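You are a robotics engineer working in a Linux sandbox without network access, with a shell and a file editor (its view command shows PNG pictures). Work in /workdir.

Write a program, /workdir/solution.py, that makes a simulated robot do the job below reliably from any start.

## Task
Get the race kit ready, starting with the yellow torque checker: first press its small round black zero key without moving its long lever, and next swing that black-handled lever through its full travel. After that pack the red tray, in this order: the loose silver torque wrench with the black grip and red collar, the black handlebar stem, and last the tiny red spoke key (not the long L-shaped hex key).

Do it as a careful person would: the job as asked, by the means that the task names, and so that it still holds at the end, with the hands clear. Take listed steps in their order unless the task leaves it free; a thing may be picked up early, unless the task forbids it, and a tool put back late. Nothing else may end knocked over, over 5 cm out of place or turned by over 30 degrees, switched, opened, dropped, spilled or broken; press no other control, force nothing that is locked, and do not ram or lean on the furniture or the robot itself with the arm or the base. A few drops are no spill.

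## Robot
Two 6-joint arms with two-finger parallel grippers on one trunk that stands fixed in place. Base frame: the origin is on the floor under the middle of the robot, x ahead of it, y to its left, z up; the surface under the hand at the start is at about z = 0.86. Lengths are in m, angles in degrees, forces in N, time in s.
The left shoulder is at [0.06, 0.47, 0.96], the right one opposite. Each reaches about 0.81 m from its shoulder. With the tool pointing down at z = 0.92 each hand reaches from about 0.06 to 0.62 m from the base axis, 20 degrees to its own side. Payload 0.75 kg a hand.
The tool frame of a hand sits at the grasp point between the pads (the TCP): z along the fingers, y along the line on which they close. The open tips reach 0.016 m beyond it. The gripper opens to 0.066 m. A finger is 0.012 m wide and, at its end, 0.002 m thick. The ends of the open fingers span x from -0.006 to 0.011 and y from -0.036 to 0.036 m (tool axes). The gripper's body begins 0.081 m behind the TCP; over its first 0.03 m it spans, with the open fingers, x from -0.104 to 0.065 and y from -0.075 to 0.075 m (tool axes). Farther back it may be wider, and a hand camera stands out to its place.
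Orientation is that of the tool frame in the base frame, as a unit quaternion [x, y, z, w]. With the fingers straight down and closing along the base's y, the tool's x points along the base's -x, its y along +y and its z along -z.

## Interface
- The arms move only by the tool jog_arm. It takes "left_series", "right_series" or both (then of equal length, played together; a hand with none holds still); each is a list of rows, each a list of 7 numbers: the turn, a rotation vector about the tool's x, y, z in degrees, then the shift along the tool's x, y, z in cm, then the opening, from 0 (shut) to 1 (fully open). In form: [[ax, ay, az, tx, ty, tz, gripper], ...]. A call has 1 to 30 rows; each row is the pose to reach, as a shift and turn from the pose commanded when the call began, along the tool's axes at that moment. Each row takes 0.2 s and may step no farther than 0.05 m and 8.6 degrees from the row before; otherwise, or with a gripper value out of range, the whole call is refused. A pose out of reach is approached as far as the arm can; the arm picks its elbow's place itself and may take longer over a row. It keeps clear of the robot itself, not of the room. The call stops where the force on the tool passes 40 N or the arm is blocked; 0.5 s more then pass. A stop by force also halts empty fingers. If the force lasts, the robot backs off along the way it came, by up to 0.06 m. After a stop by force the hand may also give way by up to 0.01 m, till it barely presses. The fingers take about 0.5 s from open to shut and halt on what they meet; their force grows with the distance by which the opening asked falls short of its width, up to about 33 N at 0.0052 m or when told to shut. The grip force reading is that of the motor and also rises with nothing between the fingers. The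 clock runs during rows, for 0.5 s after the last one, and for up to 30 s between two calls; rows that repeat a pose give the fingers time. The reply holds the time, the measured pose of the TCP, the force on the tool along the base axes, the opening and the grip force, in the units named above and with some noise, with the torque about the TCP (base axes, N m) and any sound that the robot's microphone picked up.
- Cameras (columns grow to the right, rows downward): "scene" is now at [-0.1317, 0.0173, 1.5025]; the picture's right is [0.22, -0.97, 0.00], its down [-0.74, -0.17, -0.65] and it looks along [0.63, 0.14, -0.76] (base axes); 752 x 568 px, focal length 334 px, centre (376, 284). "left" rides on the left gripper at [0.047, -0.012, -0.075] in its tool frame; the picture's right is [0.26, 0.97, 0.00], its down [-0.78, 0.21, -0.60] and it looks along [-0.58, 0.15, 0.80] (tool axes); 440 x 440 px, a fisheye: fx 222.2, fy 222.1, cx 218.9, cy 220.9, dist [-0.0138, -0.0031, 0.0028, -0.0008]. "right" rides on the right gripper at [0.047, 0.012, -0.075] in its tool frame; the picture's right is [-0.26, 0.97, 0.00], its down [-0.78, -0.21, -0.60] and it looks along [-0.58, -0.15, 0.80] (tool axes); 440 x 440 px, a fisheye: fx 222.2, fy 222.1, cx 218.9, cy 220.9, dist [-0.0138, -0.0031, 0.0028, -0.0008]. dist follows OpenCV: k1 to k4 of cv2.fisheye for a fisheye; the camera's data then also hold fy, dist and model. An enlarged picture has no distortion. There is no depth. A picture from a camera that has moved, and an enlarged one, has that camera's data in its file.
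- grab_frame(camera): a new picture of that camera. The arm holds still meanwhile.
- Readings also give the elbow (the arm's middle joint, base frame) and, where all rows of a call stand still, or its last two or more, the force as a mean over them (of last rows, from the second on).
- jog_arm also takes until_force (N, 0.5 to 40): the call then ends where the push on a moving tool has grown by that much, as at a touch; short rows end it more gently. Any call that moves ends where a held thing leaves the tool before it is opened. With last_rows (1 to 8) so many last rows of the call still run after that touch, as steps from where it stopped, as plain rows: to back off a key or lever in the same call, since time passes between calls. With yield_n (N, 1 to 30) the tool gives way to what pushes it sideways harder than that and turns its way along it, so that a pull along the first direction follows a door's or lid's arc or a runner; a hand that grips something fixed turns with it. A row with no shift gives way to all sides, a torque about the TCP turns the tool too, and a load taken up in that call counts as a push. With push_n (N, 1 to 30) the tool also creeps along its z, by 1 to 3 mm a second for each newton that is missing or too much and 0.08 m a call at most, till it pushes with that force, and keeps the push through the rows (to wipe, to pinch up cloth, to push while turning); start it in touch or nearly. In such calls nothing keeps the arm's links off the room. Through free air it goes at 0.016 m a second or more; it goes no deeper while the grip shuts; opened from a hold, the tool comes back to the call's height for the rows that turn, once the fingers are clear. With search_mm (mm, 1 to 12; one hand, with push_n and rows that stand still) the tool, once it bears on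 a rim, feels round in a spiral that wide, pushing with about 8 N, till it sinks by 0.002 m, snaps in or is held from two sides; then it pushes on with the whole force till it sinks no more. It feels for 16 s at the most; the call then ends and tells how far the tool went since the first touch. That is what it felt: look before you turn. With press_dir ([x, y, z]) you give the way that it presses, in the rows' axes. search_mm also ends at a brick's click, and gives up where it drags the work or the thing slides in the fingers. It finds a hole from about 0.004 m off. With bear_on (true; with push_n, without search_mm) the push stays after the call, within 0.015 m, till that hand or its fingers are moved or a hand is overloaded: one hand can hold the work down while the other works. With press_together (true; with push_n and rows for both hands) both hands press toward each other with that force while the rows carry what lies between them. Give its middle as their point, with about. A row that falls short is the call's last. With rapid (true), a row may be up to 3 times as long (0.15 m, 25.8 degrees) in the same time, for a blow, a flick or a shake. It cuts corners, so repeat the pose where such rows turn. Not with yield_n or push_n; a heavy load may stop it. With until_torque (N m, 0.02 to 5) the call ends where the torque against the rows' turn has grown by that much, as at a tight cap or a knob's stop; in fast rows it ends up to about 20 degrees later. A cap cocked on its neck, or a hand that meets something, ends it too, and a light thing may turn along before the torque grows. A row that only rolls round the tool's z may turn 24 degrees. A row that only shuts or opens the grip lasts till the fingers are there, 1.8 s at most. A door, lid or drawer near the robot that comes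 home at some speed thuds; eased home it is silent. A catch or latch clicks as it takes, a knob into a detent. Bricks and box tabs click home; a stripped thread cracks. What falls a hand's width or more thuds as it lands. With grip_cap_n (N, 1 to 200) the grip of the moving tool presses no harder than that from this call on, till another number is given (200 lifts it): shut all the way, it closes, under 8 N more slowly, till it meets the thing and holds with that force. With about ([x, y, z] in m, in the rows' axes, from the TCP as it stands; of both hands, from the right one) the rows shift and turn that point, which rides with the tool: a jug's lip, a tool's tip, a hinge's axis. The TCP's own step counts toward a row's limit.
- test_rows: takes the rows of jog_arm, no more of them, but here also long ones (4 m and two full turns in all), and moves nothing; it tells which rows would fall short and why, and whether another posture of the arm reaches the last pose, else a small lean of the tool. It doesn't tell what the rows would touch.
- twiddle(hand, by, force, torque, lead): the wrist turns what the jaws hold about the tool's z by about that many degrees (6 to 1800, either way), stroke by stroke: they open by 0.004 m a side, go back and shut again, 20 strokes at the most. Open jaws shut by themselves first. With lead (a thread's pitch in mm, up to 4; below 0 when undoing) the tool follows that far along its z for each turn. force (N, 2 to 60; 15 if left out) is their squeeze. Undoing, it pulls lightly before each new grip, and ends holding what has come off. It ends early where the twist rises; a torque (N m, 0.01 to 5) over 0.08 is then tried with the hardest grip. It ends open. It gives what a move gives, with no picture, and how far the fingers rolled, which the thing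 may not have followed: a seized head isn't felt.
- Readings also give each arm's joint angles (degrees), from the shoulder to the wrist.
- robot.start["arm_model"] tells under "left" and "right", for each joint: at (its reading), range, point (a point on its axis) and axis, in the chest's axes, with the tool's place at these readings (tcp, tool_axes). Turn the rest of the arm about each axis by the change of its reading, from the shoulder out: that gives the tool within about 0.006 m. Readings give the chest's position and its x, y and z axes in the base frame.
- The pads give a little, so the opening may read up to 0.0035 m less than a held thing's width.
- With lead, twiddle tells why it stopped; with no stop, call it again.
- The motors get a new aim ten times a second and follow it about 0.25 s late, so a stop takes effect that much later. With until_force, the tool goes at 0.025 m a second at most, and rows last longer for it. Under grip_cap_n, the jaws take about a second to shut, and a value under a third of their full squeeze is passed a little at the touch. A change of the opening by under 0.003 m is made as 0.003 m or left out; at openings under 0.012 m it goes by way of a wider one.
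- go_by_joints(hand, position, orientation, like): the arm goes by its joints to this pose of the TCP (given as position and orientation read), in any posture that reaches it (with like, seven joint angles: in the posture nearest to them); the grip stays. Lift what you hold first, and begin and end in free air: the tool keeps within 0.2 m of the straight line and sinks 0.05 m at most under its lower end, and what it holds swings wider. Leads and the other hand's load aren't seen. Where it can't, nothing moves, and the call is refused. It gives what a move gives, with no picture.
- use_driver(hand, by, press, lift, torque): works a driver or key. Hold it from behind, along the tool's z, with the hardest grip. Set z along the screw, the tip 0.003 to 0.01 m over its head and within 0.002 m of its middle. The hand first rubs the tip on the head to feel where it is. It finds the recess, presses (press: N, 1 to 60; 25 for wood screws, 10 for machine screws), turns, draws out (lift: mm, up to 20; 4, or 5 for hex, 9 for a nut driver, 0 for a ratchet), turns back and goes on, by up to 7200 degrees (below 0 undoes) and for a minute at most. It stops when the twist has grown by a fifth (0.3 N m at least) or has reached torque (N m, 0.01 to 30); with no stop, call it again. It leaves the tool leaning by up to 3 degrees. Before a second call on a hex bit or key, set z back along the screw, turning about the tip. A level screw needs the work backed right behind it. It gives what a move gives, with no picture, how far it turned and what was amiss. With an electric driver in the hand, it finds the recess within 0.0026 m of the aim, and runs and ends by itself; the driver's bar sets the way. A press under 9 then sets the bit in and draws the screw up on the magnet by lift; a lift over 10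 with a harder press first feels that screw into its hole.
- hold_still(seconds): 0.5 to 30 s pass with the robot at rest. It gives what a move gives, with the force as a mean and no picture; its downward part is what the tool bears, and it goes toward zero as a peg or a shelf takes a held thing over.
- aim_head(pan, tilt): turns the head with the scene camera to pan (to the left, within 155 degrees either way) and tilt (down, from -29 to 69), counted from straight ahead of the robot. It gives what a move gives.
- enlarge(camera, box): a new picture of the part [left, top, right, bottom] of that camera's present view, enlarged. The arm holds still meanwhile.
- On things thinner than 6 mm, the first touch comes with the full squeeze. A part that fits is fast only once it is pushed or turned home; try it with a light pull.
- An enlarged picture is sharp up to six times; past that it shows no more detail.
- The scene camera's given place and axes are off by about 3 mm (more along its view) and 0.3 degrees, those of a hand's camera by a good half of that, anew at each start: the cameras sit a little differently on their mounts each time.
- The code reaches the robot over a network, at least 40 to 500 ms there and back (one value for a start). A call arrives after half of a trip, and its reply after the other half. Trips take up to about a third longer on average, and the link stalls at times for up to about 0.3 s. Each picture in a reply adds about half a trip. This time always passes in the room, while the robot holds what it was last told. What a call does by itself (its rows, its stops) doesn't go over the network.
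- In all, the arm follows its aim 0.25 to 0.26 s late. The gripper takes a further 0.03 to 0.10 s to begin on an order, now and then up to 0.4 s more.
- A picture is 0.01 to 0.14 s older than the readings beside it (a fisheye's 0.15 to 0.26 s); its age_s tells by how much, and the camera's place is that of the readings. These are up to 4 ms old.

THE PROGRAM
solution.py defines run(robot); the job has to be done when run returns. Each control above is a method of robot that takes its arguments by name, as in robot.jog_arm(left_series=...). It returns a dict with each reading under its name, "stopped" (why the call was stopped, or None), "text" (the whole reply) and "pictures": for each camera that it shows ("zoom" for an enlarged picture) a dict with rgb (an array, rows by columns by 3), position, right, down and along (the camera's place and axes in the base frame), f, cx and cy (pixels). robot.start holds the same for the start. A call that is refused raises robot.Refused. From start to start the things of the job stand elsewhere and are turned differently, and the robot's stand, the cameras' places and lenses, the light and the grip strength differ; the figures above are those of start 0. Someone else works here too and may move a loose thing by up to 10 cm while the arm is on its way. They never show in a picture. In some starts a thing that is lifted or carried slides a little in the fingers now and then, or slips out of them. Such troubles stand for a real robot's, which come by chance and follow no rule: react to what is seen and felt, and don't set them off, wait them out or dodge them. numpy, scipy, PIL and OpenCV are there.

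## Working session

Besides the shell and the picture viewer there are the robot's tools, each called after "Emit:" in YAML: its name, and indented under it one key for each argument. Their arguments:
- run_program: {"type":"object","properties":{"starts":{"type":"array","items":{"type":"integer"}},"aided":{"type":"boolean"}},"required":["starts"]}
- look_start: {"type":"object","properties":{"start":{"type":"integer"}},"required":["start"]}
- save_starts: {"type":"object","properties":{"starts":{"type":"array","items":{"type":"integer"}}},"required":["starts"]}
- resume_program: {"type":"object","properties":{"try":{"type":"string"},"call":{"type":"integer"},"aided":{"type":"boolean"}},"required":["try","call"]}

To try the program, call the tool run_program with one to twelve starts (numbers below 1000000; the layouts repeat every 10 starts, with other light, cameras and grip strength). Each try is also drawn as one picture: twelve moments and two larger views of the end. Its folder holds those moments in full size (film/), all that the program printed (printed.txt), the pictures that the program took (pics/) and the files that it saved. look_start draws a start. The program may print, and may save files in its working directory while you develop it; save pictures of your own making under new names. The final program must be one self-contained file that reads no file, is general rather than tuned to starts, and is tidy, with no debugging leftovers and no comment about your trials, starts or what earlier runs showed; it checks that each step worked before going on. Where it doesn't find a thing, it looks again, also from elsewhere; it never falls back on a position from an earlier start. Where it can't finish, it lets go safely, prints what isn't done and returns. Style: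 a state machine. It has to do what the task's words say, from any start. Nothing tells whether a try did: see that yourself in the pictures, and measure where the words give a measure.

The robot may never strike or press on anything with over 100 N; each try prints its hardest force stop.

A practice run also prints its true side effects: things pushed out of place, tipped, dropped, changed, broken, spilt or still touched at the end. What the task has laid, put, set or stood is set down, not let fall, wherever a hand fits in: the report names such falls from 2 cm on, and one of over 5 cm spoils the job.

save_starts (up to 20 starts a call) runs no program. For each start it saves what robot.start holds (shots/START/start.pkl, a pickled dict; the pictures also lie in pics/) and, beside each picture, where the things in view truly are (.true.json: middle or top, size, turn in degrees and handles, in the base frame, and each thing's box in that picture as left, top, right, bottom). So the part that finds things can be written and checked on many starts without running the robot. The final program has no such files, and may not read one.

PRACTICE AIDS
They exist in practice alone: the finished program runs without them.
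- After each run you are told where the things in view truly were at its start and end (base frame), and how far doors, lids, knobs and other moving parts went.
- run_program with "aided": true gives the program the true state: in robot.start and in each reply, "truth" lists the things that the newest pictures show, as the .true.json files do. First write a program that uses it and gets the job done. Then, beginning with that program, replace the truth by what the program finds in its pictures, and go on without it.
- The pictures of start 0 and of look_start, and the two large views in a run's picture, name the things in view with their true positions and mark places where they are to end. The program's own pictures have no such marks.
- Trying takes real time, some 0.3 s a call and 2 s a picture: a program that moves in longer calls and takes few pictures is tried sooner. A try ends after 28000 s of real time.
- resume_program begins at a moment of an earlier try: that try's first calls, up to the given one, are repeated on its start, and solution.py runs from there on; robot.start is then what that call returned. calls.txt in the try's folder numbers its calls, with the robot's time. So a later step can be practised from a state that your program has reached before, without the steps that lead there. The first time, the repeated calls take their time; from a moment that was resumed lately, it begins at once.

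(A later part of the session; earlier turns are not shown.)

```bash
cd /workdir && cat src/40_plan.py
```

```text
# ---------------------------------------------------------------- planning

HOVER = 0.075
TIP_GAP = 0.002
CLOTH_FLAT, CLOTH_RIPPLED = 0.001, 0.0045
BEHIND_CHECKER = Shape("back of the bench", [box(ANY, (105, -100, 0), (300, 600, 40)), box(ANY, (165, -100, 0), (300, 600, 200))])
FAR_CORNERS = Shape("far corners", [box(ANY, (470, 450, 80), (800, 700, 300)), box(ANY, (470, -700, 80), (800, -450, 300))])


class Item(NamedTuple):
    """How a thing is handled."""

    shape: Shape
    holds: tuple      # where along it the pads may take it, best first
    height: float     # how high above its floor they take it
    core: tuple       # half the sides of the piece that comes between them
    flat: bool        # whether that piece has flat sides, which turn to meet the pads
    sides: tuple      # headings of the hand that are square to it, in degrees
    skews: tuple      # turns of the hand away from these
    roll: float       # the most that the hand may lean across it
    openings: tuple   # jaw openings for taking it
    widest: float     # the widest that the jaws stay when they hold it alone
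    release: float    # jaw opening for leaving it
    bite: tuple       # how far the tips should reach past its middle, and how far they must
    depths: tuple     # limits to that reach; less of it takes less room at the sides
    spare: tuple      # reach to keep in hand when taking and leaving it, or joint friction trips the force stop
    weight: float     # how much it adds to the arm's droop

    @property
    def width(self):
        return 2 * self.core[1]


ITEMS = [
    Item(WRENCH, holds=(-0.002, 0.007, -0.009, 0.016, -0.031), height=0.0125, core=(0.008, 0.0075, 0.0), flat=False,
         sides=(0, 180), skews=(0,), roll=20, openings=(0.046, 0.034), widest=0.024, release=0.034,
         bite=(0.008, 0.003), depths=(FINGER_TIP,), spare=(0.066, 0.036), weight=0.65),
    Item(STEM, holds=(0.004, -0.004, -0.012, 0.012, 0.019), height=0.020, core=(0.008, 0.016, 0.016), flat=True,
         sides=(0, 180), skews=(0, 8, -8), roll=36, openings=(0.064, 0.057, 0.050, 0.044), widest=0.038, release=0.048,
         bite=(0.009, -0.004), depths=(FINGER_TIP, 0.003, -0.003), spare=(0.026, 0.026), weight=0.15),
    Item(SPOKE_KEY, holds=(0.0,), height=0.009, core=(0.019, 0.014, 0.006), flat=True,
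         sides=(0, 90, 180, 270), skews=(0, 9, -9, 18, -18, 26, -26), roll=6, openings=(0.062, 0.052), widest=0.048, release=0.052,
         bite=(0.005, 0.0), depths=(FINGER_TIP,), spare=(0.024, 0.024), weight=0.0),
]


def cells_of(points):
    cells = np.round((points[..., :2] - GRID_ORIGIN) / CELL).astype(int)
    return np.clip(cells[..., 0], 0, GRID_SIZE[0] - 1), np.clip(cells[..., 1], 0, GRID_SIZE[1] - 1)


def over_tray(tray, points, margin=0.0):
    local = (points - tray[:3, 3]) @ tray[:3, :3]
    return (np.abs(local[..., :2]) < TRAY.parts[0].half[:2] - margin).all(-1)


def floor_heights(grain_map, tray, points, cloth=CLOTH_FLAT):
    """The height of the bench, cloth or tray floor under points."""
    heights = BENCH + cloth * grain_map.cloth[cells_of(points)]
    return heights if tray is None else np.where(over_tray(tray, points), BENCH + TRAY_FLOOR, heights)


def lies_flat(pose):
    return pose[2, 3] < BENCH + 0.012


def settled(shape, pose, things, grain_map):
    """How a thing comes to rest where it is seen: flat on its floor, or leaning on other things."""
    reach = shape.corners[:, 0].max() - 0.012
    tilts = rad(np.arange(-36, 37) if reach > 0.03 else np.zeros(1))
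    poses = lying(*pose[:2, 3], heading(pose), 0) @ frame([0, 0, 0], about(1, tilts))
    keel = apply(poses, np.outer(np.arange(-reach, reach, 0.002), [1, 0, 0]))
    ground = floor_heights(grain_map, dict(things).get(TRAY), keel)
    for other, place in things:
        for part in other.parts:
            low, high = apply(place, part.corners)[:, 2].min(), apply(place, part.corners)[:, 2].max()
            inside = np.concatenate([keel[..., :2], np.full_like(keel[..., 2:], (low + high) / 2)], -1)
            under = (part.distance(apply(inverse(place), inside)) < 0) & (low < BENCH + 0.03)
            ground = np.where(under, np.maximum(ground, high), ground)
    poses[:, 2, 3] = (ground - keel[..., 2]).max(-1)
    best = np.argmin(poses[:, 2, 3] + 0.01 * np.abs(tilts))
    return poses[best] if poses[best, 2, 3] > BENCH + 0.006 else lying(*pose[:2, 3], heading(pose), ground.mean())


class Space:
    """How much room there is around the known things, what lies underneath, and where the bench is bare."""

    STEP = 0.0025
    FAR = 0.045
    CORNER = np.r_[GRID_ORIGIN, BENCH]

    def __init__(self, things, grain_map, eye):
        self.tray = dict(things).get(TRAY)
        self.room = np.full(np.round(np.r_[np.array(GRID_SIZE) * CELL, 0.17] / self.STEP).astype(int), self.FAR, np.float16)
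        kept_clear = [(FAR_CORNERS, lying(0, 0, 0))] + [(BEHIND_CHECKER, pose) for shape, pose in things if shape is CHECKER_AT_REST]
        for shape, pose in things + kept_clear:
            for part in shape.parts[shape is TRAY:]:
                self._carve(part, pose)
        self.grain_map, self.eye = grain_map, eye

    def _carve(self, part, pose):
        corners = (apply(pose, part.corners) - self.CORNER) / self.STEP
        low = np.clip(corners.min(0) - self.FAR / self.STEP, 0, self.room.shape).astype(int)
        high = np.clip(corners.max(0) + self.FAR / self.STEP + 1, 0, self.room.shape).astype(int)
        block = tuple(slice(a, b) for a, b in zip(low, high))
        points = np.moveaxis(np.mgrid[block], 0, -1) * self.STEP + self.CORNER
        self.room[block] = np.minimum(self.room[block], part.distance((points - pose[:3, 3]) @ pose[:3, :3]))

    def clearance(self, points):
        cells = np.clip(((points - self.CORNER) / self.STEP + 0.5).astype(np.int32), 0, np.array(self.room.shape) - 1)
        return self.room[cells[..., 0], cells[..., 1], cells[..., 2]].astype(float)

    def floor(self, points, cloth=CLOTH_FLAT):
        return floor_heights(self.grain_map, self.tray, points, cloth)

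    def swept(self, poses, outline, ways):
        """The least clearance of an outline carried from each pose along its way out."""
        points = apply(poses, outline)
        return np.min([self.clearance(points + share * ways[..., None, :]).min(-1) for share in (0, 0.2, 0.45, 0.7, 1)], 0)

    def elbow_room(self, shapes):
        """Distance over the bench to anything that is not bare, counting the given things as gone."""
        bare = self.grain_map.bare.astype(np.uint8)
        for shape, pose in shapes:
            for part in shape.parts:
                rays = apply(pose, part.corners) - self.eye
                flat = self.eye + rays * (BENCH - self.eye[2]) / rays[:, 2:]
                hull = cv2.convexHull(np.stack(cells_of(flat)[::-1], -1).astype(np.int32))
                cv2.fillConvexPoly(bare, hull, 1)
                cv2.polylines(bare, [hull], True, 1, 14)
        bare = cv2.morphologyEx(bare, cv2.MORPH_CLOSE, square(9))
        bare[self.grain_map.points[..., 0] < self.grain_map.front + 0.03] = 0
        return cv2.distanceTransform(bare, cv2.DIST_L2, 3) * CELL


def shortfall(value, wanted, scale, least):
    """The cost of having less of something than wanted; infinite below the least that will do."""
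    return np.where(value < least, np.inf, (np.maximum(wanted - value, 0) / scale) ** 2)


def stretch_cost(spare, wanted):
    return shortfall(spare, wanted + 0.035, 0.03, 0.008) + shortfall(spare, wanted, 0.005, 0)


def tightness_cost(clearance):
    return shortfall(clearance, 0.013, 0.005, 0.0012) + shortfall(clearance, 0.006, 0.0015, 0)


def combinations(*choices):
    return [grid.ravel() for grid in np.meshgrid(*(np.array(list(c), float) for c in choices), indexing="ij")]


def grasps(item, pose, arm, space):
    """The ways for one arm to take a thing: tool poses, grips (tool poses in the frame of the thing
    once it is held), ways in and out, jaw openings and costs."""
    variants = (item.skews, np.linspace(-1, 1, 19) * item.roll, item.openings, item.depths)
    side, pitch, hold, skew, roll, opening, depth = combinations(item.sides, range(-44, 45, 4), item.holds, *variants)
    turned = pointing_down(rad(side + skew), rad(pitch), rad(roll))
    axes = pose[:3, :3] @ turned
    point = apply(pose, np.stack(np.broadcast_arrays(hold, 0, item.height), -1))
    floor = np.max([space.floor(point + share * axes[..., 1] * opening[:, None], CLOTH_RIPPLED) for share in (0.5, 0, -0.5)], 0)
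    dip = 0.007 * np.abs(axes[:, 2, 0]) + (opening / 2 + 0.002) * np.abs(axes[:, 2, 1])
    bite = np.minimum((np.minimum(point[:, 2] - floor, item.height) - dip - TIP_GAP) / -axes[:, 2, 2], depth)

    def around(middle, tool_axes):
        return frame(middle - FINGER_MIDDLE * tool_axes[..., 0] + (bite - FINGER_TIP)[:, None] * tool_axes[..., 2], tool_axes)

    tools = around(point, axes)
    grips = around(apply(inverse(pose), point), pointing_down(rad(side), rad(pitch)) if item.flat else turned)
    ways_in = HOVER * axes[..., 2] / axes[:, 2:, 2]
    cost = ((pitch / 28) ** 2 + 0.2 * (pitch < 0) + 2 * (roll / item.roll) ** 2 + 2 * (skew / max(*item.skews, 1)) ** 2
            + ((hold - item.holds[0]) / 0.014) ** 2 + shortfall(bite, item.bite[0], 0.003, item.bite[1])
            + shortfall(opening / 2 - np.abs(turned[..., 1]) @ item.core, 0.013, 0.004, 0.003)
            + stretch_cost(arm.linkage.spare(tools), item.spare[0])
            + shortfall(arm.linkage.spare(shifted(tools, ways_in)), 0, 1, 0.008))
    for gap in item.openings:
        some, hand = np.isfinite(cost) & (opening == gap), Gripper(gap)
        if some.any():
            body = apply(tools[some], hand.body)
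            cost[some] += shortfall(space.clearance(apply(tools[some], hand.between)).min(-1), 0, 1, 0.001)
            cost[some] += tightness_cost(np.min([space.swept(tools[some], hand.outline, ways_in[some]),
                                                 item.shape.distance(apply(inverse(pose), body)).min(-1) - 0.004,
                                                 body[..., 2].min(-1) - BENCH - 0.008], 0))
    per_grip = np.arange(len(cost)).reshape(-1, np.prod([len(each) for each in variants]))
    best = np.take_along_axis(per_grip, np.argsort(cost[per_grip])[:, :6], 1).ravel()
    best = best[np.isfinite(cost[best])]
    tools, ways_in, along = tools[best], ways_in[best], pose[:3, 0]
    ways_out = np.array([HOVER * UP + 0 * ways_in, HOVER * UP + np.outer(ways_in @ along, along),
                         (HOVER * UP + ways_in) / 2, ways_in])
    leaving = np.array([0.3 * k + stretch_cost(arm.linkage.spare(shifted(tools, ways)) + 0.004, item.spare[0]) / 2
                        + tightness_cost(np.minimum(space.swept(tools, Gripper(item.width).outline, ways),
                                                    space.swept(pose, item.shape.outline, ways) + 0.003) + 0.006)
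                        for k, ways in enumerate(ways_out)]).reshape(len(ways_out), -1)
    return SimpleNamespace(tools=tools, grips=grips[best], openings=opening[best], costs=cost[best] + leaving.min(0),
                           ways_in=ways_in, ways_out=ways_out[leaving.argmin(0), np.arange(len(best))])


def tray_spots(item, origin, space):
    """Poses of a thing on the tray's floor and their costs. With things still to come, the corner that
    the far arm can reach is left free. What has fallen into the tray is laid anew, clear of where it fell."""
    turns = (0, 3, -3, 180, 183, 177) if item.shape is WRENCH else range(0, 360, 15)
    step = 0.008 if item.shape is WRENCH else 0.016
    x, y, yaw = combinations(np.arange(-8, 9) * step, np.arange(-11, 12) * step, turns)
    poses = space.tray @ lying(x, y, rad(yaw), TRAY_FLOOR)
    poses = poses[over_tray(space.tray, apply(poses, item.shape.outline), 0.006).all(-1)]
    room = space.swept(poses, item.shape.outline, HOVER * UP)
    cost = shortfall(room, 0.024, 0.007, 0.004) + shortfall(np.linalg.norm(poses[:, :2, 3] - origin[:2, 3], axis=1), 0.05, 0.005, 0)
    if item is not ITEMS[-1]:
        distance = np.linalg.norm(poses[:, :2, 3] - [0.06, -0.47 * np.sign(space.tray[1, 3])], axis=1)
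        cost += (distance.max() - distance) / 0.08
    return poses[np.isfinite(cost)], cost[np.isfinite(cost)]


def bench_spots(item, pose, space, taker):
    """Poses on the bare bench where a thing can be left for the other arm, and their costs."""
    x, y, yaw = combinations(np.arange(0.22, 0.56, 0.015), np.arange(-0.24, 0.25, 0.015), range(0, 360, 15))
    poses = lying(x, y, rad(yaw))
    points = apply(poses, item.shape.outline)
    room = space.elbow_room([(item.shape, pose)])[cells_of(points)].min(-1)
    keep = room > 0.004
    poses, points, room = poses[keep], points[keep], room[keep]
    floors = space.floor(points)
    poses[:, 2, 3] = floors.mean(-1)
    on_cloth = cv2.blur(space.grain_map.cloth.astype(np.float32), (50, 50))[cells_of(poses[:, :3, 3])]
    cost = shortfall(room, 0.02, 0.012, 0) + 2 * on_cloth + shortfall(poses[:, 0, 3] - space.grain_map.front, 0.16, 0.05, 0)
    if item.shape is SPOKE_KEY:
        cost += 2 * (np.ptp(floors, axis=-1) > 0)
    yaw, pitch = combinations(item.sides, range(0, 43, 7))
    tools = poses[:, None] @ frame([0, 0, item.height + 0.008], pointing_down(rad(yaw), rad(pitch)))
    onward = (pitch / 28) ** 2 + stretch_cost(taker.linkage.spare(tools) - 0.01, item.spare[0])
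    chosen = tools[np.arange(len(poses)), onward.argmin(1)]
    cost += onward.min(1) + tightness_cost(space.swept(chosen, Gripper(item.openings[0]).outline, HOVER * UP))
    return poses[np.isfinite(cost)], cost[np.isfinite(cost)]


def best_setting(item, arm, starts, grips, grip_costs, spots, spot_costs, space):
    """The cheapest pairing of a grip (tool pose in the thing's frame, taken at a tool pose among starts)
    with a spot: cost and both indices."""
    linkage, best = arm.linkage, (np.inf, 0, 0)
    if not len(grips) or not len(spots):
        return best
    wrists = apply(spots, grips[:, :3, 3] - linkage.hand * grips[:, :3, 2]) + HOVER * UP - linkage.shoulder
    bound = (spot_costs[:, None] + grip_costs
             + stretch_cost(linkage.upper + linkage.fore - np.linalg.norm(wrists, axis=-1), item.spare[1])).ravel()
    order = np.argsort(bound)[:min(np.isfinite(bound).sum(), 12000)]
    outline = Gripper(item.release).outline
    for batch in np.array_split(order, max(len(order) // 400, 1)):
        if not len(batch) or bound[batch[0]] >= best[0]:
            break
        spot_index, grip_index = np.divmod(batch, len(grips))
        tools = spots[spot_index] @ grips[grip_index]
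        usable = (tools[:, 2, 2] < -0.6) & (linkage.spare(tools) > 0) & (linkage.spare(shifted(tools, HOVER * UP)) > 0)
        twist = linkage.joints(tools)[0][:, 5] - linkage.joints(starts[grip_index])[0][:, 5]
        cost = (np.where(usable, bound[batch], np.inf) + 0.1 * twist ** 2
                + tightness_cost(space.swept(tools, outline, HOVER * UP) - 0.003))
        k = cost.argmin()
        best = min(best, (cost[k], grip_index[k], spot_index[k]))
    return best


def likeness(poses, others):
    """For each pose, how closely it repeats any of the others: 1 for each that is the same."""
    apart = np.linalg.norm(poses[:, None, :3] - np.reshape(others, (-1, 4, 4))[:, :3], axis=2) @ [2.0, 2.0, 0.0, 30.0]
    return np.exp(-apart).sum(1)


def plan_move(item, pose, arms, space, failed, relays):
    """The cheapest way to bring a thing to the tray, or to a spot from where the other arm can.
    Tool poses like those that have failed cost extra, and so does each further relay."""
    in_tray, plans, relay_cost = tray_spots(item, pose, space), [], 3.0 + 6 * relays
    options = {arm: grasps(item, pose, arm, space) for arm in arms}

    def consider(arm, spots, extra, relay):
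        each = options[arm]
        costs = each.costs + 4 * likeness(each.tools, failed)
        cost, grip, place = best_setting(item, arm, each.tools, each.grips, costs, *spots, space)
        if np.isfinite(cost):
            plans.append(SimpleNamespace(
                cost=cost + extra, arm=arm, relay=relay, tool=each.tools[grip], grip=each.grips[grip],
                way_in=each.ways_in[grip], way_out=each.ways_out[grip], opening=each.openings[grip],
                origin=pose, spots=spots, goal=spots[0][place], put=None, blocked=[], inspections=0))

    if len(in_tray[0]):
        for arm in arms:
            consider(arm, in_tray, 0.0, False)
        taker = max(arms, key=lambda arm: arm.side * space.tray[1, 3])
        giver = next(arm for arm in arms if arm is not taker)
        if min([plan.cost for plan in plans], default=np.inf) > relay_cost + in_tray[1].min():
            consider(giver, bench_spots(item, pose, space, taker), relay_cost + in_tray[1].min(), True)
    return min(plans, key=lambda plan: plan.cost, default=None)


def plan_goal(item, plan, held, space):
    """Where to set a thing down, given how it now sits in the hand, and the tool's pose there. It keeps to the
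    planned spot unless that has become worse. A thing that has swivelled in the fingers may be left
    to swivel back as it meets its floor."""
    spots, costs = plan.spots if plan.relay else tray_spots(item, plan.origin, space)
    costs = costs - 2 * likeness(spots, [plan.goal]) + 12 * likeness(spots, plan.blocked)
    swivels = np.linspace(0, 1, 5) * rotvec((held @ plan.grip)[:3, :3])[1]
    pads = frame([FINGER_MIDDLE, 0, FINGER_TIP - item.bite[0]])
    grips = inverse(pads @ frame([0, 0, 0], about(1, -swivels)) @ inverse(pads) @ held)
    starts = np.array([plan.arm.pose] * len(grips))
    cost, grip, place = best_setting(item, plan.arm, starts, grips, (swivels / rad(10)) ** 2, spots, costs, space)
    if not np.isfinite(cost):
        raise Trouble(f"there is no place for the {item.shape.name} as it is held")
    goal, put = spots[place], spots[place] @ grips[grip]
    return goal, shifted(put, max(goal[2, 3] - apply(put, Gripper(item.width).outline)[:, 2].min(), 0) * UP)


def plan_shove(item, pose, arms, space):
    """For a thing that no hand can get round: the arm, and the tool poses between which its shut
    fingers push the thing to where it is easiest to take."""
    yaw, pitch, roll = combinations(range(0, 360, 15), range(0, 45, 6), range(-24, 25, 8))
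    axes, hand, choices = pointing_down(rad(yaw), rad(pitch), rad(roll)), Gripper(0).outline, []
    for side, distance in zip(*combinations(item.sides, (0.05, 0.08, 0.11))):
        way = about(2, heading(pose) + rad(side))[:, 0]
        goal, push = shifted(pose, distance * way), (distance + 0.012) * way
        tip = spot(pose, item.height * UP) - (item.shape.radius + 0.022) * way
        starts = frame(tip - axes @ [FINGER_MIDDLE, 0, FINGER_TIP], axes)
        ends = shifted(starts, push)
        room = np.min([space.swept(starts, hand, push), space.swept(starts, hand, HOVER * UP), space.swept(ends, hand, HOVER * UP),
                       item.shape.distance(apply(inverse(pose) @ starts, hand)).min(-1)], 0)
        spares = [np.min([arm.linkage.spare(shifted(tools, rise * UP)) for tools in (starts, ends) for rise in (0, HOVER)], 0)
                  for arm in arms]
        costs = tightness_cost(room) + (pitch / 28) ** 2 + (roll / 20) ** 2 + stretch_cost(np.array(spares), 0.026)
        in_the_clear = space.swept(pose, item.shape.outline, distance * way) > min(space.swept(pose, item.shape.outline, 0 * way), 0) - 0.008
        if np.isfinite(costs.min()) and in_the_clear and goal[0, 3] > space.grain_map.front + 0.08:
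            which, best = np.unravel_index(costs.argmin(), costs.shape)
            taking = min(grasps(item, goal, arm, space).costs.min(initial=100.0) for arm in arms)
            choices.append((costs.min() + taking, arms[which], starts[best], ends[best]))
    if not choices:
        raise Trouble(f"no hand can get at the {item.shape.name} where it lies")
    return min(choices, key=lambda choice: choice[0])[1:]


def route(linkage, start, end, outline, space, least_rise):
    """The lowest arc between two tool poses on which an outline keeps clear, even where the arm sags."""
    choices = []
    for rise in least_rise + np.array([0.0, 0.015, 0.03, 0.045, 0.06, 0.08, 0.11]):
        path = linkage.arc(start, end, rise)
        points = apply(path[::2], outline)
        away = np.minimum(*(np.linalg.norm(points - points[k], axis=-1).max(-1) for k in (0, -1)))
        points[..., 2] -= np.minimum(away / 3, 0.015)[:, None]
        room = np.minimum(space.clearance(points), points[..., 2] - BENCH - 0.03).min(-1)
        lack = np.max(np.minimum(0.016, min(room[0], room[-1]) - 0.003 + away / 4) - room)
        choices.append((max(lack, 0), rise, path))
        if lack <= 0:
            break
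    return min(choices, key=lambda choice: choice[:2])[2]


def facing(arm, x, y, z, pitch, turn=0.0):
    """Tool poses that head away from an arm's shoulder, then turned about the upright."""
    shoulder = arm.linkage.shoulder
    axes = pointing_down(np.arctan2(y - shoulder[1], x - shoulder[0]) + turn, pitch)
    return frame(np.stack(np.broadcast_arrays(x, y, z), -1), axes)


def vantage_points(arm, grain_map):
    """Poses, well apart, from which the hand camera sees much of the bench's grain."""
    x, y = combinations(np.arange(0.26, 0.35, 0.02), arm.side * np.arange(-0.06, 0.43, 0.02))
    worth = cv2.blur(grain_map.trust, (200, 200))[cells_of(np.stack([x, y], -1))]
    for turn in rad(arm.side * np.array([35, 0, -50, 20, -20, 50])):
        poses = facing(arm, x, y, BENCH + 0.17, rad(18), turn)
        best = np.where(arm.linkage.spare(poses) > 0.04, worth, -1).argmax()
        worth = worth * (1 - 0.7 * np.exp(-np.hypot(x - x[best], y - y[best]) / 0.15))
        yield poses[best]


def footholds(arm, space):
    """Tool poses in which the fingertips stand on bare wood, those with the most room first."""
    x, y = combinations(np.arange(0.26, 0.43, 0.02), arm.side * np.arange(0.0, 0.49, 0.02))
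    poses, cells = facing(arm, x, y, BENCH + FINGER_TIP, rad(12)), cells_of(np.stack([x, y], -1))
    wood = cv2.blur(space.grain_map.trust * ~space.grain_map.cloth, (130, 130))[cells]
    usable = ((space.elbow_room([])[cells] > 0.05) & (arm.linkage.spare(poses) > 0.07) & ~space.grain_map.cloth[cells]
              & (space.swept(poses, Gripper(arm.gap).outline, HOVER * UP) > 0.02))
    return poses[usable][np.argsort(-wood[usable])]
```

```bash
cd /workdir && cat src/50_arm.py dev/devtools.py dev/s.sh dev/build.sh
```

```text
# ---------------------------------------------------------------- arms

ARRIVED = 0.0018


class Calibration:
    """Kalman estimate of what parts an arm's readings from the truth: joint offsets, the place of
    the map and the seat of the hand camera."""

    PRIOR = np.r_[rad([1, 1, 1, 2, 2, 4]), [0.005] * 3, rad([0.4] * 3), 0.0012, 0.0012, 0.0025, rad([0.25] * 3)]
    DRIFT = np.r_[rad([0.3] * 6), [0.002] * 3, [0] * 9]
    SCATTER = np.r_[[0.0007] * 3, rad([0.2] * 3)]
    GIVE = np.r_[[0.004] * 3, rad([0.9] * 3)]

    def __init__(self, linkage):
        self.linkage = linkage
        self.state = np.zeros(18)
        self.covariance = np.diag(self.PRIOR ** 2)
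        self.views, self.last_view, self.touched = 0, np.eye(4), False

    def _effects(self, read):
        """How each unknown nudges the pose of the tool, as the hand camera would tell it."""
        _, points, axes = self.linkage.chain(self.linkage.joints(read)[0])
        tcp, tool, none = read[:3, 3], read[:3, :3], np.zeros((3, 3))
        return np.block([[np.cross(axes, tcp - points).T, np.eye(3), np.cross(np.eye(3), tcp - [0.4, 0, BENCH]).T,
                          tool, np.cross(tool.T, -tool @ CAMERA_SEAT).T],
                         [axes.T, none, np.eye(3), none, tool]])

    def true(self, read):
        return nudged(read, self._effects(read)[:, :12] @ self.state[:12])

    def read(self, true):
        """The reading at which the tool truly has this pose."""
        read = true
        for _ in range(3):
            read = nudged(read, offset(self.true(read), true))
        return read

    def place(self, camera, read, free, grain_map):
        """Learn from a hand camera's picture, and give it its true pose. Tells whether it matched the map."""
        travel, self.last_view = np.linalg.norm(offset(self.last_view, read) * [1, 1, 1, 0.15, 0.15, 0.15]), read
        self.covariance = self.covariance + np.diag(self.DRIFT ** 2) * min(travel / 0.4, 1)
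        effects, mount = self._effects(read), inverse(read) @ camera.pose
        guess = nudged(read, effects @ self.state)
        spread = np.sqrt(np.diag(effects @ self.covariance @ effects.T) + self.SCATTER ** 2) * (2.0 if self.views else 1.0)
        found = grain_map.locate(camera, mount, guess, free, spread)
        matched = bool(found) and self._learn(effects, offset(guess, found[0]),
                                              np.diag(self.SCATTER ** 2) + 4 * np.linalg.inv(found[1] + 1e-3 * np.eye(6)), 40)
        self.views += matched
        camera.pose = nudged(read, effects @ self.state) @ mount
        return matched

    def touch(self, camera, read, free, grain_map, hand):
        """Learn how the camera is seated above the fingertips, from a picture taken while they stand on the bench."""
        effects = self._effects(read)
        found = grain_map.locate(camera, inverse(read) @ camera.pose, nudged(read, effects @ self.state), free, self.GIVE)
        if found:
            seat = effects[2:3] * (np.arange(18) >= 12)
            height = apply(found[0], hand.outline)[:, 2].min() - BENCH
            self.touched = self._learn(seat, height - seat @ self.state, self.SCATTER[2] ** 2, 9)

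    def _learn(self, effects, surprise, noise, most):
        """Take in a measurement unless it is too unlikely. Tells whether it was taken."""
        weight = np.linalg.inv(effects @ self.covariance @ effects.T + noise)
        if surprise @ weight @ surprise > most:
            return False
        gain = self.covariance @ effects.T @ weight
        self.state = self.state + gain @ surprise
        self.covariance = self.covariance - gain @ effects @ self.covariance
        return True


class Arm:
    """One arm, moved in true poses. Its soft joints sag and stick, so commands lead the wanted pose:
    by what the arm now trails, by its droop there, and by each joint's dead band in the way that it is to turn."""

    DROOP = np.array([0, 0, 0.045, 0, 0, 0])
    DEAD_BAND = rad([0.18, 0.9, 0.35, 0, 0, 0])
    MOST_LEAD = np.r_[[0.008] * 3, rad([6] * 3)]

    def __init__(self, robot, hand):
        self.robot, self.hand, self.reply = robot, hand, robot.start
        self.linkage = Linkage(robot.start["arm_model"][hand], np.array(robot.start["chest position"]))
        self.calibration = Calibration(self.linkage)
        self.side = 1 if hand == "left" else -1
        self.command, self.slack, self.free_lead = self.read, np.zeros(6), np.zeros(6)
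        self.opening, self.load, self.stopped = 1.0, 0.0, False

    @property
    def read(self):
        axes = Rotation.from_quat(self.reply[self.hand + "_orientation"]).as_matrix()
        return frame(self.reply[self.hand + "_position"], axes)

    @property
    def pose(self):
        return self.calibration.true(self.read)

    @property
    def gap(self):
        return self.reply[self.hand + "_finger_gap"]

    @property
    def force(self):
        return np.array(self.reply[self.hand + "_ft_force"])

    @property
    def lead(self):
        """How far the command runs ahead of the arm, apart from droop and dead bands."""
        return offset(self.read, self._turned(self.command, -self.slack)) - self._droop(self.read)

    @property
    def silhouette(self):
        """The links and the hand as shapes with their poses."""
        shoulder, elbow, wrist = 1000 * self.linkage.chain(self.linkage.joints(self.read)[0])[1][1:4]
        links = Shape("arm", [rod(ANY, shoulder, elbow, 55), rod(ANY, elbow, wrist, 42)])
        return [(links, np.eye(4)), (Gripper(self.gap), self.pose)]

    def _droop(self, read):
        return self.DROOP * (1 + self.load) * np.sum((read[:2, 3] - self.linkage.shoulder[:2]) ** 2)

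    def _turned(self, pose, turns):
        return self.linkage.chain(self.linkage.joints(pose)[0] + turns)[0]

    def _play(self, commands):
        """Run through commanded poses. Tells whether the last one was reached without a stop."""
        commands = self.linkage.within_reach(np.array(commands))
        for first in range(0, len(commands), 30):
            part = commands[first:first + 30]
            rows = [[*np.degrees(rotvec(step[:3, :3])), *(100 * step[:3, 3]), self.opening]
                    for step in inverse(self.command) @ part]
            self.reply = self.robot.jog_arm(**{self.hand + "_series": np.round(rows, 4).tolist()})
            for turn in np.diff(self.linkage.joints(np.array([self.command, *part]))[0], axis=0):
                self.slack = np.clip(self.slack + turn, -self.DEAD_BAND, self.DEAD_BAND)
            self.command = part[-1]
            lag = offset(self.read, self.command)
            self.stopped = bool(self.reply["stopped"] or any("out of reach" in key for key in self.reply)
                                or np.linalg.norm(lag[:3]) > 0.08 or np.linalg.norm(lag[3:]) > rad(12))
            if self.stopped:
                self.command, self.slack = self.read, np.zeros(6)
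                return False
        return True

    def follow(self, path, relax=False):
        """Run through true poses. With relax, or after a stop, the lead goes back to what it was in free air."""
        lead, slack, angles, commands = self.lead, self.slack, self.linkage.joints(self.read)[0], []
        for pose in path:
            read = self.calibration.read(pose)
            before, angles = angles, self.linkage.joints(read)[0]
            slack = np.clip(slack + 6 * (angles - before), -self.DEAD_BAND, self.DEAD_BAND)
            lead = (lead + self.free_lead) / 2 if relax or self.stopped else lead
            command = self._turned(self.linkage.within_reach(nudged(read, lead + self._droop(read))), slack)
            commands += straight(commands[-1] if commands else self.command, command, 0.047, rad(8.2))
        return self._play(commands)

    def move(self, goal, relax=False):
        """Go straight to a pose."""
        return self.follow(straight(self.pose, goal, 0.012, rad(4)), relax)

    def rise(self, level):
        """Go straight up until the hand is at least this high."""
        for _ in range(5):
            if self.pose[2, 3] > level - 0.008 and not self.stopped:
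                return
            self.move(shifted(self.pose, max(level - self.pose[2, 3], 0.005) * UP))
        raise Trouble(f"the {self.hand} hand does not come up")

    def descend(self, goal, way=UP, wary=0.006):
        """Come down a way to a pose in steps, short ones within wary of it, until something holds
        the hand up. Returns the height left."""
        height, stalls = self.pose[2, 3] - goal[2, 3], -1
        for _ in range(40):
            if height < ARRIVED or stalls >= 2:
                break
            step = min(height - ARRIVED / 4, 0.003 if stalls > 0 else np.clip(height - wary, 0.003, 0.010))
            before, light = height, self.force[2]
            self.move(shifted(goal, (height - step) * way / way[2]))
            height = self.pose[2, 3] - goal[2, 3]
            stalls = stalls + 1 + (self.force[2] - light > 7) if before - height < 0.4 * step else 0
        return height

    def ease(self):
        """Stop pushing on whatever the hand touches."""
        eased = nudged(self.read, self.free_lead + self._droop(self.read))
        self._play(straight(self.command, eased))
        self.slack = np.zeros(6)

    def grip(self, gap):
        self.opening = float(np.clip(gap / FULL_GAP, 0, 1))
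        return self._play([self.command] * 4)

    def look(self, grain_map):
        """What the hand camera sees past the fingers, from its true pose. The hand has to be in free air."""
        self.reply = self.robot.hold_still(seconds=0.5)
        if not self.stopped:
            self.free_lead = np.clip(self.lead, -self.MOST_LEAD, self.MOST_LEAD)
        camera, free = self._picture()
        self.calibration.place(camera, self.read, free, grain_map)
        return Sight([camera], free)

    def feel_bench(self, standing, grain_map):
        """Come down onto the bare bench at a pose in which the fingertips should stand on it, and learn if they do."""
        if self.descend(shifted(standing, -0.016 * UP), wary=0.024) > 0.002:
            self.reply = self.robot.hold_still(seconds=0.5)
            camera, free = self._picture()
            self.calibration.touch(camera, self.read, free, grain_map, Gripper(self.gap))
        self.move(shifted(standing, HOVER * UP), relax=True)

    def _picture(self):
        camera = Camera(self.robot.grab_frame(camera=self.hand)["pictures"][self.hand])
        return camera, Gripper(self.gap).leaves_free(camera, self.read)


import pickle, sys, time, traceback
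np.set_printoptions(suppress=True,linewidth=250,precision=1)
LOG=[]
import re
def note(*a): LOG.append(re.sub(r' +',' ',' '.join(str(x) for x in a)).replace('[ ','[').replace(' ]',']').replace('/follow','').replace('torque ',''))
class Rec:
    """dev only: records every call"""
    def __init__(s,robot): s.robot=robot; s.start=robot.start; s.Refused=robot.Refused; s.log=[]; s.tag=None; s.truth={}; s.clock=0
    def __getattr__(s,n):
        def f(**k):
            r=getattr(s.robot,n)(**k); s.log.append((n,s.tag,k,r,None)); s.clock=r.get('clock',s.clock)
            for t in r.get('truth',[]): s.truth[t['name']]=t
            return r
        return f
    def save(s):
        for n,t,k,r,_ in s.log:
            for p in r.get('pictures',{}).values():
                if not isinstance(p['rgb'],bytes): p['rgb']=cv2.imencode('.webp',p['rgb'],[cv2.IMWRITE_WEBP_QUALITY,101])[1].tobytes() if 0 else None
        pickle.dump((s.start,s.log),open('log.pkl','wb')); open('log.txt','w').write('\n'.join(LOG)+'\n')
REC=None
def where(d=2):
    f=sys._getframe(d); out=[]
    while f and f.f_code.co_name not in('run',):
        if not f.f_code.co_name.startswith(('<','_w')): out.append(f.f_code.co_name)
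        f=f.f_back
    return '/'.join(out[::-1])
def _wrap_play(orig):
    def _wplay(a,commands,**o):
        goal=commands[-1]; p0=a.pose; ok=orig(a,commands,**o); r=a.reply; l=offset(goal,a.read); p=a.pose
        now={n.split()[-1]:t['now'] for n,t in ((t['name'],t) for t in r.get('truth',[])) if t.get('now')}
        note('#%d t%.0f'%(len(REC.log),r['clock']),where(),a.hand[0],'n%d'%len(commands),'pos',p[:3,3]*1e3,'lag',l[:3]*1e3,'F',a.force,'gap %.1f'%(a.gap*1e3),'spare %.0f'%(a.linkage.joints(a.read)[1]*1e3),'' if ok else 'STOP '+str(r['stopped'] or [k for k in r if 'reach' in k])[:110],r.get('heard',''),now or '')
        return ok
    return _wplay
Arm._play=_wrap_play(Arm._play)
def _wrap_follow(orig):
    def _wfollow(a,path,relax=False):
        ok=orig(a,path,relax); e=offset(path[-1],a.pose); note(LOG.pop().replace(' lag ',' err %s lag '%(e[:3]*1e3))); return ok
    return _wfollow
Arm.follow=_wrap_follow(Arm.follow)
def _wrap_place(orig):
    def _wplace(c,camera,read,free,gm):
        b=c.true(read); ok=orig(c,camera,read,free,gm); d=offset(b,c.true(read))
        note('#%d   look'%len(REC.log),'matched' if ok else 'NO MATCH','shift',d[:3]*1e3,np.degrees(d[3:])); return ok
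    return _wplace
Calibration.place=_wrap_place(Calibration.place)
def _wrap_touch(orig):
    def _wtouch(c,camera,read,free,gm,hand):
        b=c.true(read); loc=gm.locate; got=[]
        gm.locate=lambda *a:(got.append(loc(*a)),got[-1])[1]
        orig(c,camera,read,free,gm,hand); del gm.locate
        note('#%d   TOUCH'%len(REC.log),c.touched,'tips by reading %.1f'%(1e3*(apply(b,hand.outline)[:,2].min()-BENCH)),'by camera',got[0] and '%.1f'%(1e3*(apply(got[0][0],hand.outline)[:,2].min()-BENCH)),got[0] and (offset(b,got[0][0])*np.r_[[1e3]*3,[57.3]*3]),'shift',offset(b,c.true(read))[:3]*1e3,'seat',c.state[12:15]*1e3)
    return _wtouch
Calibration.touch=_wrap_touch(Calibration.touch)
def _wrap_grip(orig):
    def _wgrip(a,gap):
        r=orig(a,gap)
        if gap==0 and 'grasp' in where(): note('   TIPS %.1f'%(1e3*(apply(a.pose,Gripper(a.gap).outline)[:,2].min()-BENCH)),'gap %.1f'%(a.gap*1e3))
        return r
    return _wgrip
Arm.grip=_wrap_grip(Arm.grip)
NAMES={'torque wrench':'torque wrench','stem':'stem','spoke key':'spoke key','red tray':'red race tray'}
def tell(kind,shape,before,res):
    p,q,v=res; t=REC.truth.get(NAMES.get(shape.name)); s=''
    if t: s='truth err %s yaw %s tilt %s'%((spot(p,shape.middle)-t['centre'])*1e3,t.get('yaw'),t.get('tilt'))
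    d='' if before is None else 'moved %s %s'%(offset(before,p)[:3]*1e3,np.degrees(offset(before,p)[3:]))
    note('#%d   %s'%(len(REC.log),kind),shape.name,p[:3,3]*1e3,'yaw %.1f tilt %.1f q%.2f v%.2f'%(np.degrees(heading(p)),np.degrees(np.arccos(min(p[2,2],1))),q,v),d,s)
_fit,_find=fit,find
def fit(shape,pose,*a,**k):
    r=_fit(shape,pose,*a,**k)
    if QUIET is not None: QUIET.append(r)
    elif REC and 'find' not in where(): tell('fit',shape,pose,r)
    return r
def find(shape,*a,**k):
    return _find(shape,*a,**k)
def _wrap_locate(orig):
    def _wlocate(j,shape,*a):
        global QUIET
        QUIET=[]; ok=orig(j,shape,*a); q,QUIET=QUIET,None
        if ok:
            p=j.places[shape]; m=[r for r in q if np.allclose(r.pose[:3,3],p[:3,3])]; tell('found',shape,None,(p,*(m[-1][1:] if m else (0,0))))
        else: note('#%d   NOT FOUND'%len(REC.log),shape.name,'best %.2f'%max(r.merit() for r in q))
        return ok
    return _wlocate
Job.locate=_wrap_locate(Job.locate); QUIET=None
_find_slit=find_slit
def find_slit(*a,**k):
    r=_find_slit(*a,**k)
    if QUIET is not None: QUIET.append(r)
    if REC: tell('slit',SPOKE_KEY,None,r)
    return r
_plan_goal=plan_goal
def plan_goal(item,plan,held,sp):
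    g,put=_plan_goal(item,plan,held,sp); t=REC and REC.truth.get(NAMES[item.shape.name])
    note('#%d   goal'%len(REC.log),None if g is None else ((g[:2,3]*1e3).round(),'%.0f'%np.degrees(heading(g))),'held',held[:3,3]*1e3,'true in hand',t and spot(inverse(plan.arm.pose),t['centre'])*1e3,'swivel left %.1f'%np.degrees(np.linalg.norm(offset(g,put@held)[3:]))); return g,put
_plan_move=plan_move
def plan_move(item,pose,arms,sp,*a,**k):
    pl=_plan_move(item,pose,arms,sp,*a,**k)
    if pl is None: note('NO PLAN'); return pl
    a=pl.arm; t=pl.tool; put=pl.goal@pl.grip
    note('#%d PLAN'%len(REC.log) if REC else '',item.shape.name,a.hand,'relay' if pl.relay else 'tray','cost %.1f'%pl.cost,'tilt%.0f roll%.0f'%(np.degrees(np.arccos(min(1,-t[2,2]))),np.degrees(np.arcsin(t[2,1]))),'open %.0f'%(pl.opening*1e3),'spare %.0f/%.0f -> %.0f/%.0f'%tuple(1e3*a.linkage.spare(x) for x in(t,shifted(t,pl.way_out),put,shifted(put,HOVER*UP))),'room %.0f'%(1e3*sp.swept(t,Gripper(pl.opening).outline,pl.way_in)),'goal',(pl.goal[:2,3]*1e3).round(),'%.0f'%np.degrees(heading(pl.goal)),'tcp',(pl.grip[:3,3]*1e3).round())
    return pl
_print=print
def print(*a,**k):
    if REC: note('PRINT',*a)
    _print(*a,**k)
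def overlay(cam,things,rgb=None,sc=1):
    im=cv2.resize(cam.rgb if rgb is None else rgb,None,fx=sc,fy=sc,interpolation=cv2.INTER_CUBIC)
    for shape,pose in things:
        for part in shape.parts:
            P=apply(pose,part.corners); r=P-cam.eye; f=(r[:,:2]/-np.minimum(r[:,2:],-.005)).astype(np.float32); h=cv2.convexHull(f,returnPoints=False)[:,0]
            Q=np.vstack([np.linspace(P[a],P[b],8) for a,b in zip(h,np.roll(h,-1))])
            if ((Q-cam.eye)@cam.pose[:3,2]).min()<=0 and cam.fisheye is None: continue
            cv2.polylines(im,[np.round(((np.clip(cam.project(Q),-5000,5000)+.5)*sc-.5)*16).astype(np.int32)],True,(0,255,0),1,cv2.LINE_AA,4)
    return im
def savergb(f,im): cv2.imwrite(f,np.ascontiguousarray(im[...,::-1]))
_run=run
def run(robot):
    global REC
    REC=Rec(robot); t0=time.process_time()
    try: _run(REC)
    except Exception: note(traceback.format_exc()); print(traceback.format_exc()[-600:])
    finally: note('cpu %.0f'%(time.process_time()-t0)); REC.save()
#!/bin/sh
# short summary of runs
for r in /workdir/runs/$1*; do echo "== $(basename $r)"; grep -h "PLAN\|TOUCH\|PRINT\|STOP\|NO MATCH\|NOT FOUND\|Traceback" $r/log.txt | sed 's/ pos .*gap/ gap/;s/ goal .*//;s/{.*//;s/stopped in //;s/the force on the tool passed its limit at//;s/(the readings.*//;s/; the commanded.*//' | cut -c1-130 | head -${2:-30}; done
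#!/bin/bash
cd /workdir
if [ "$1" = final ]; then cat src/*.py > solution.py; else cat src/*.py dev/devtools.py > solution.py; fi
python3 -c "import solution" && wc -l solution.py
```

```bash
cd /workdir && dev/build.sh && cp -r src dev/src_ctx7
```

```text
1929 solution.py
```

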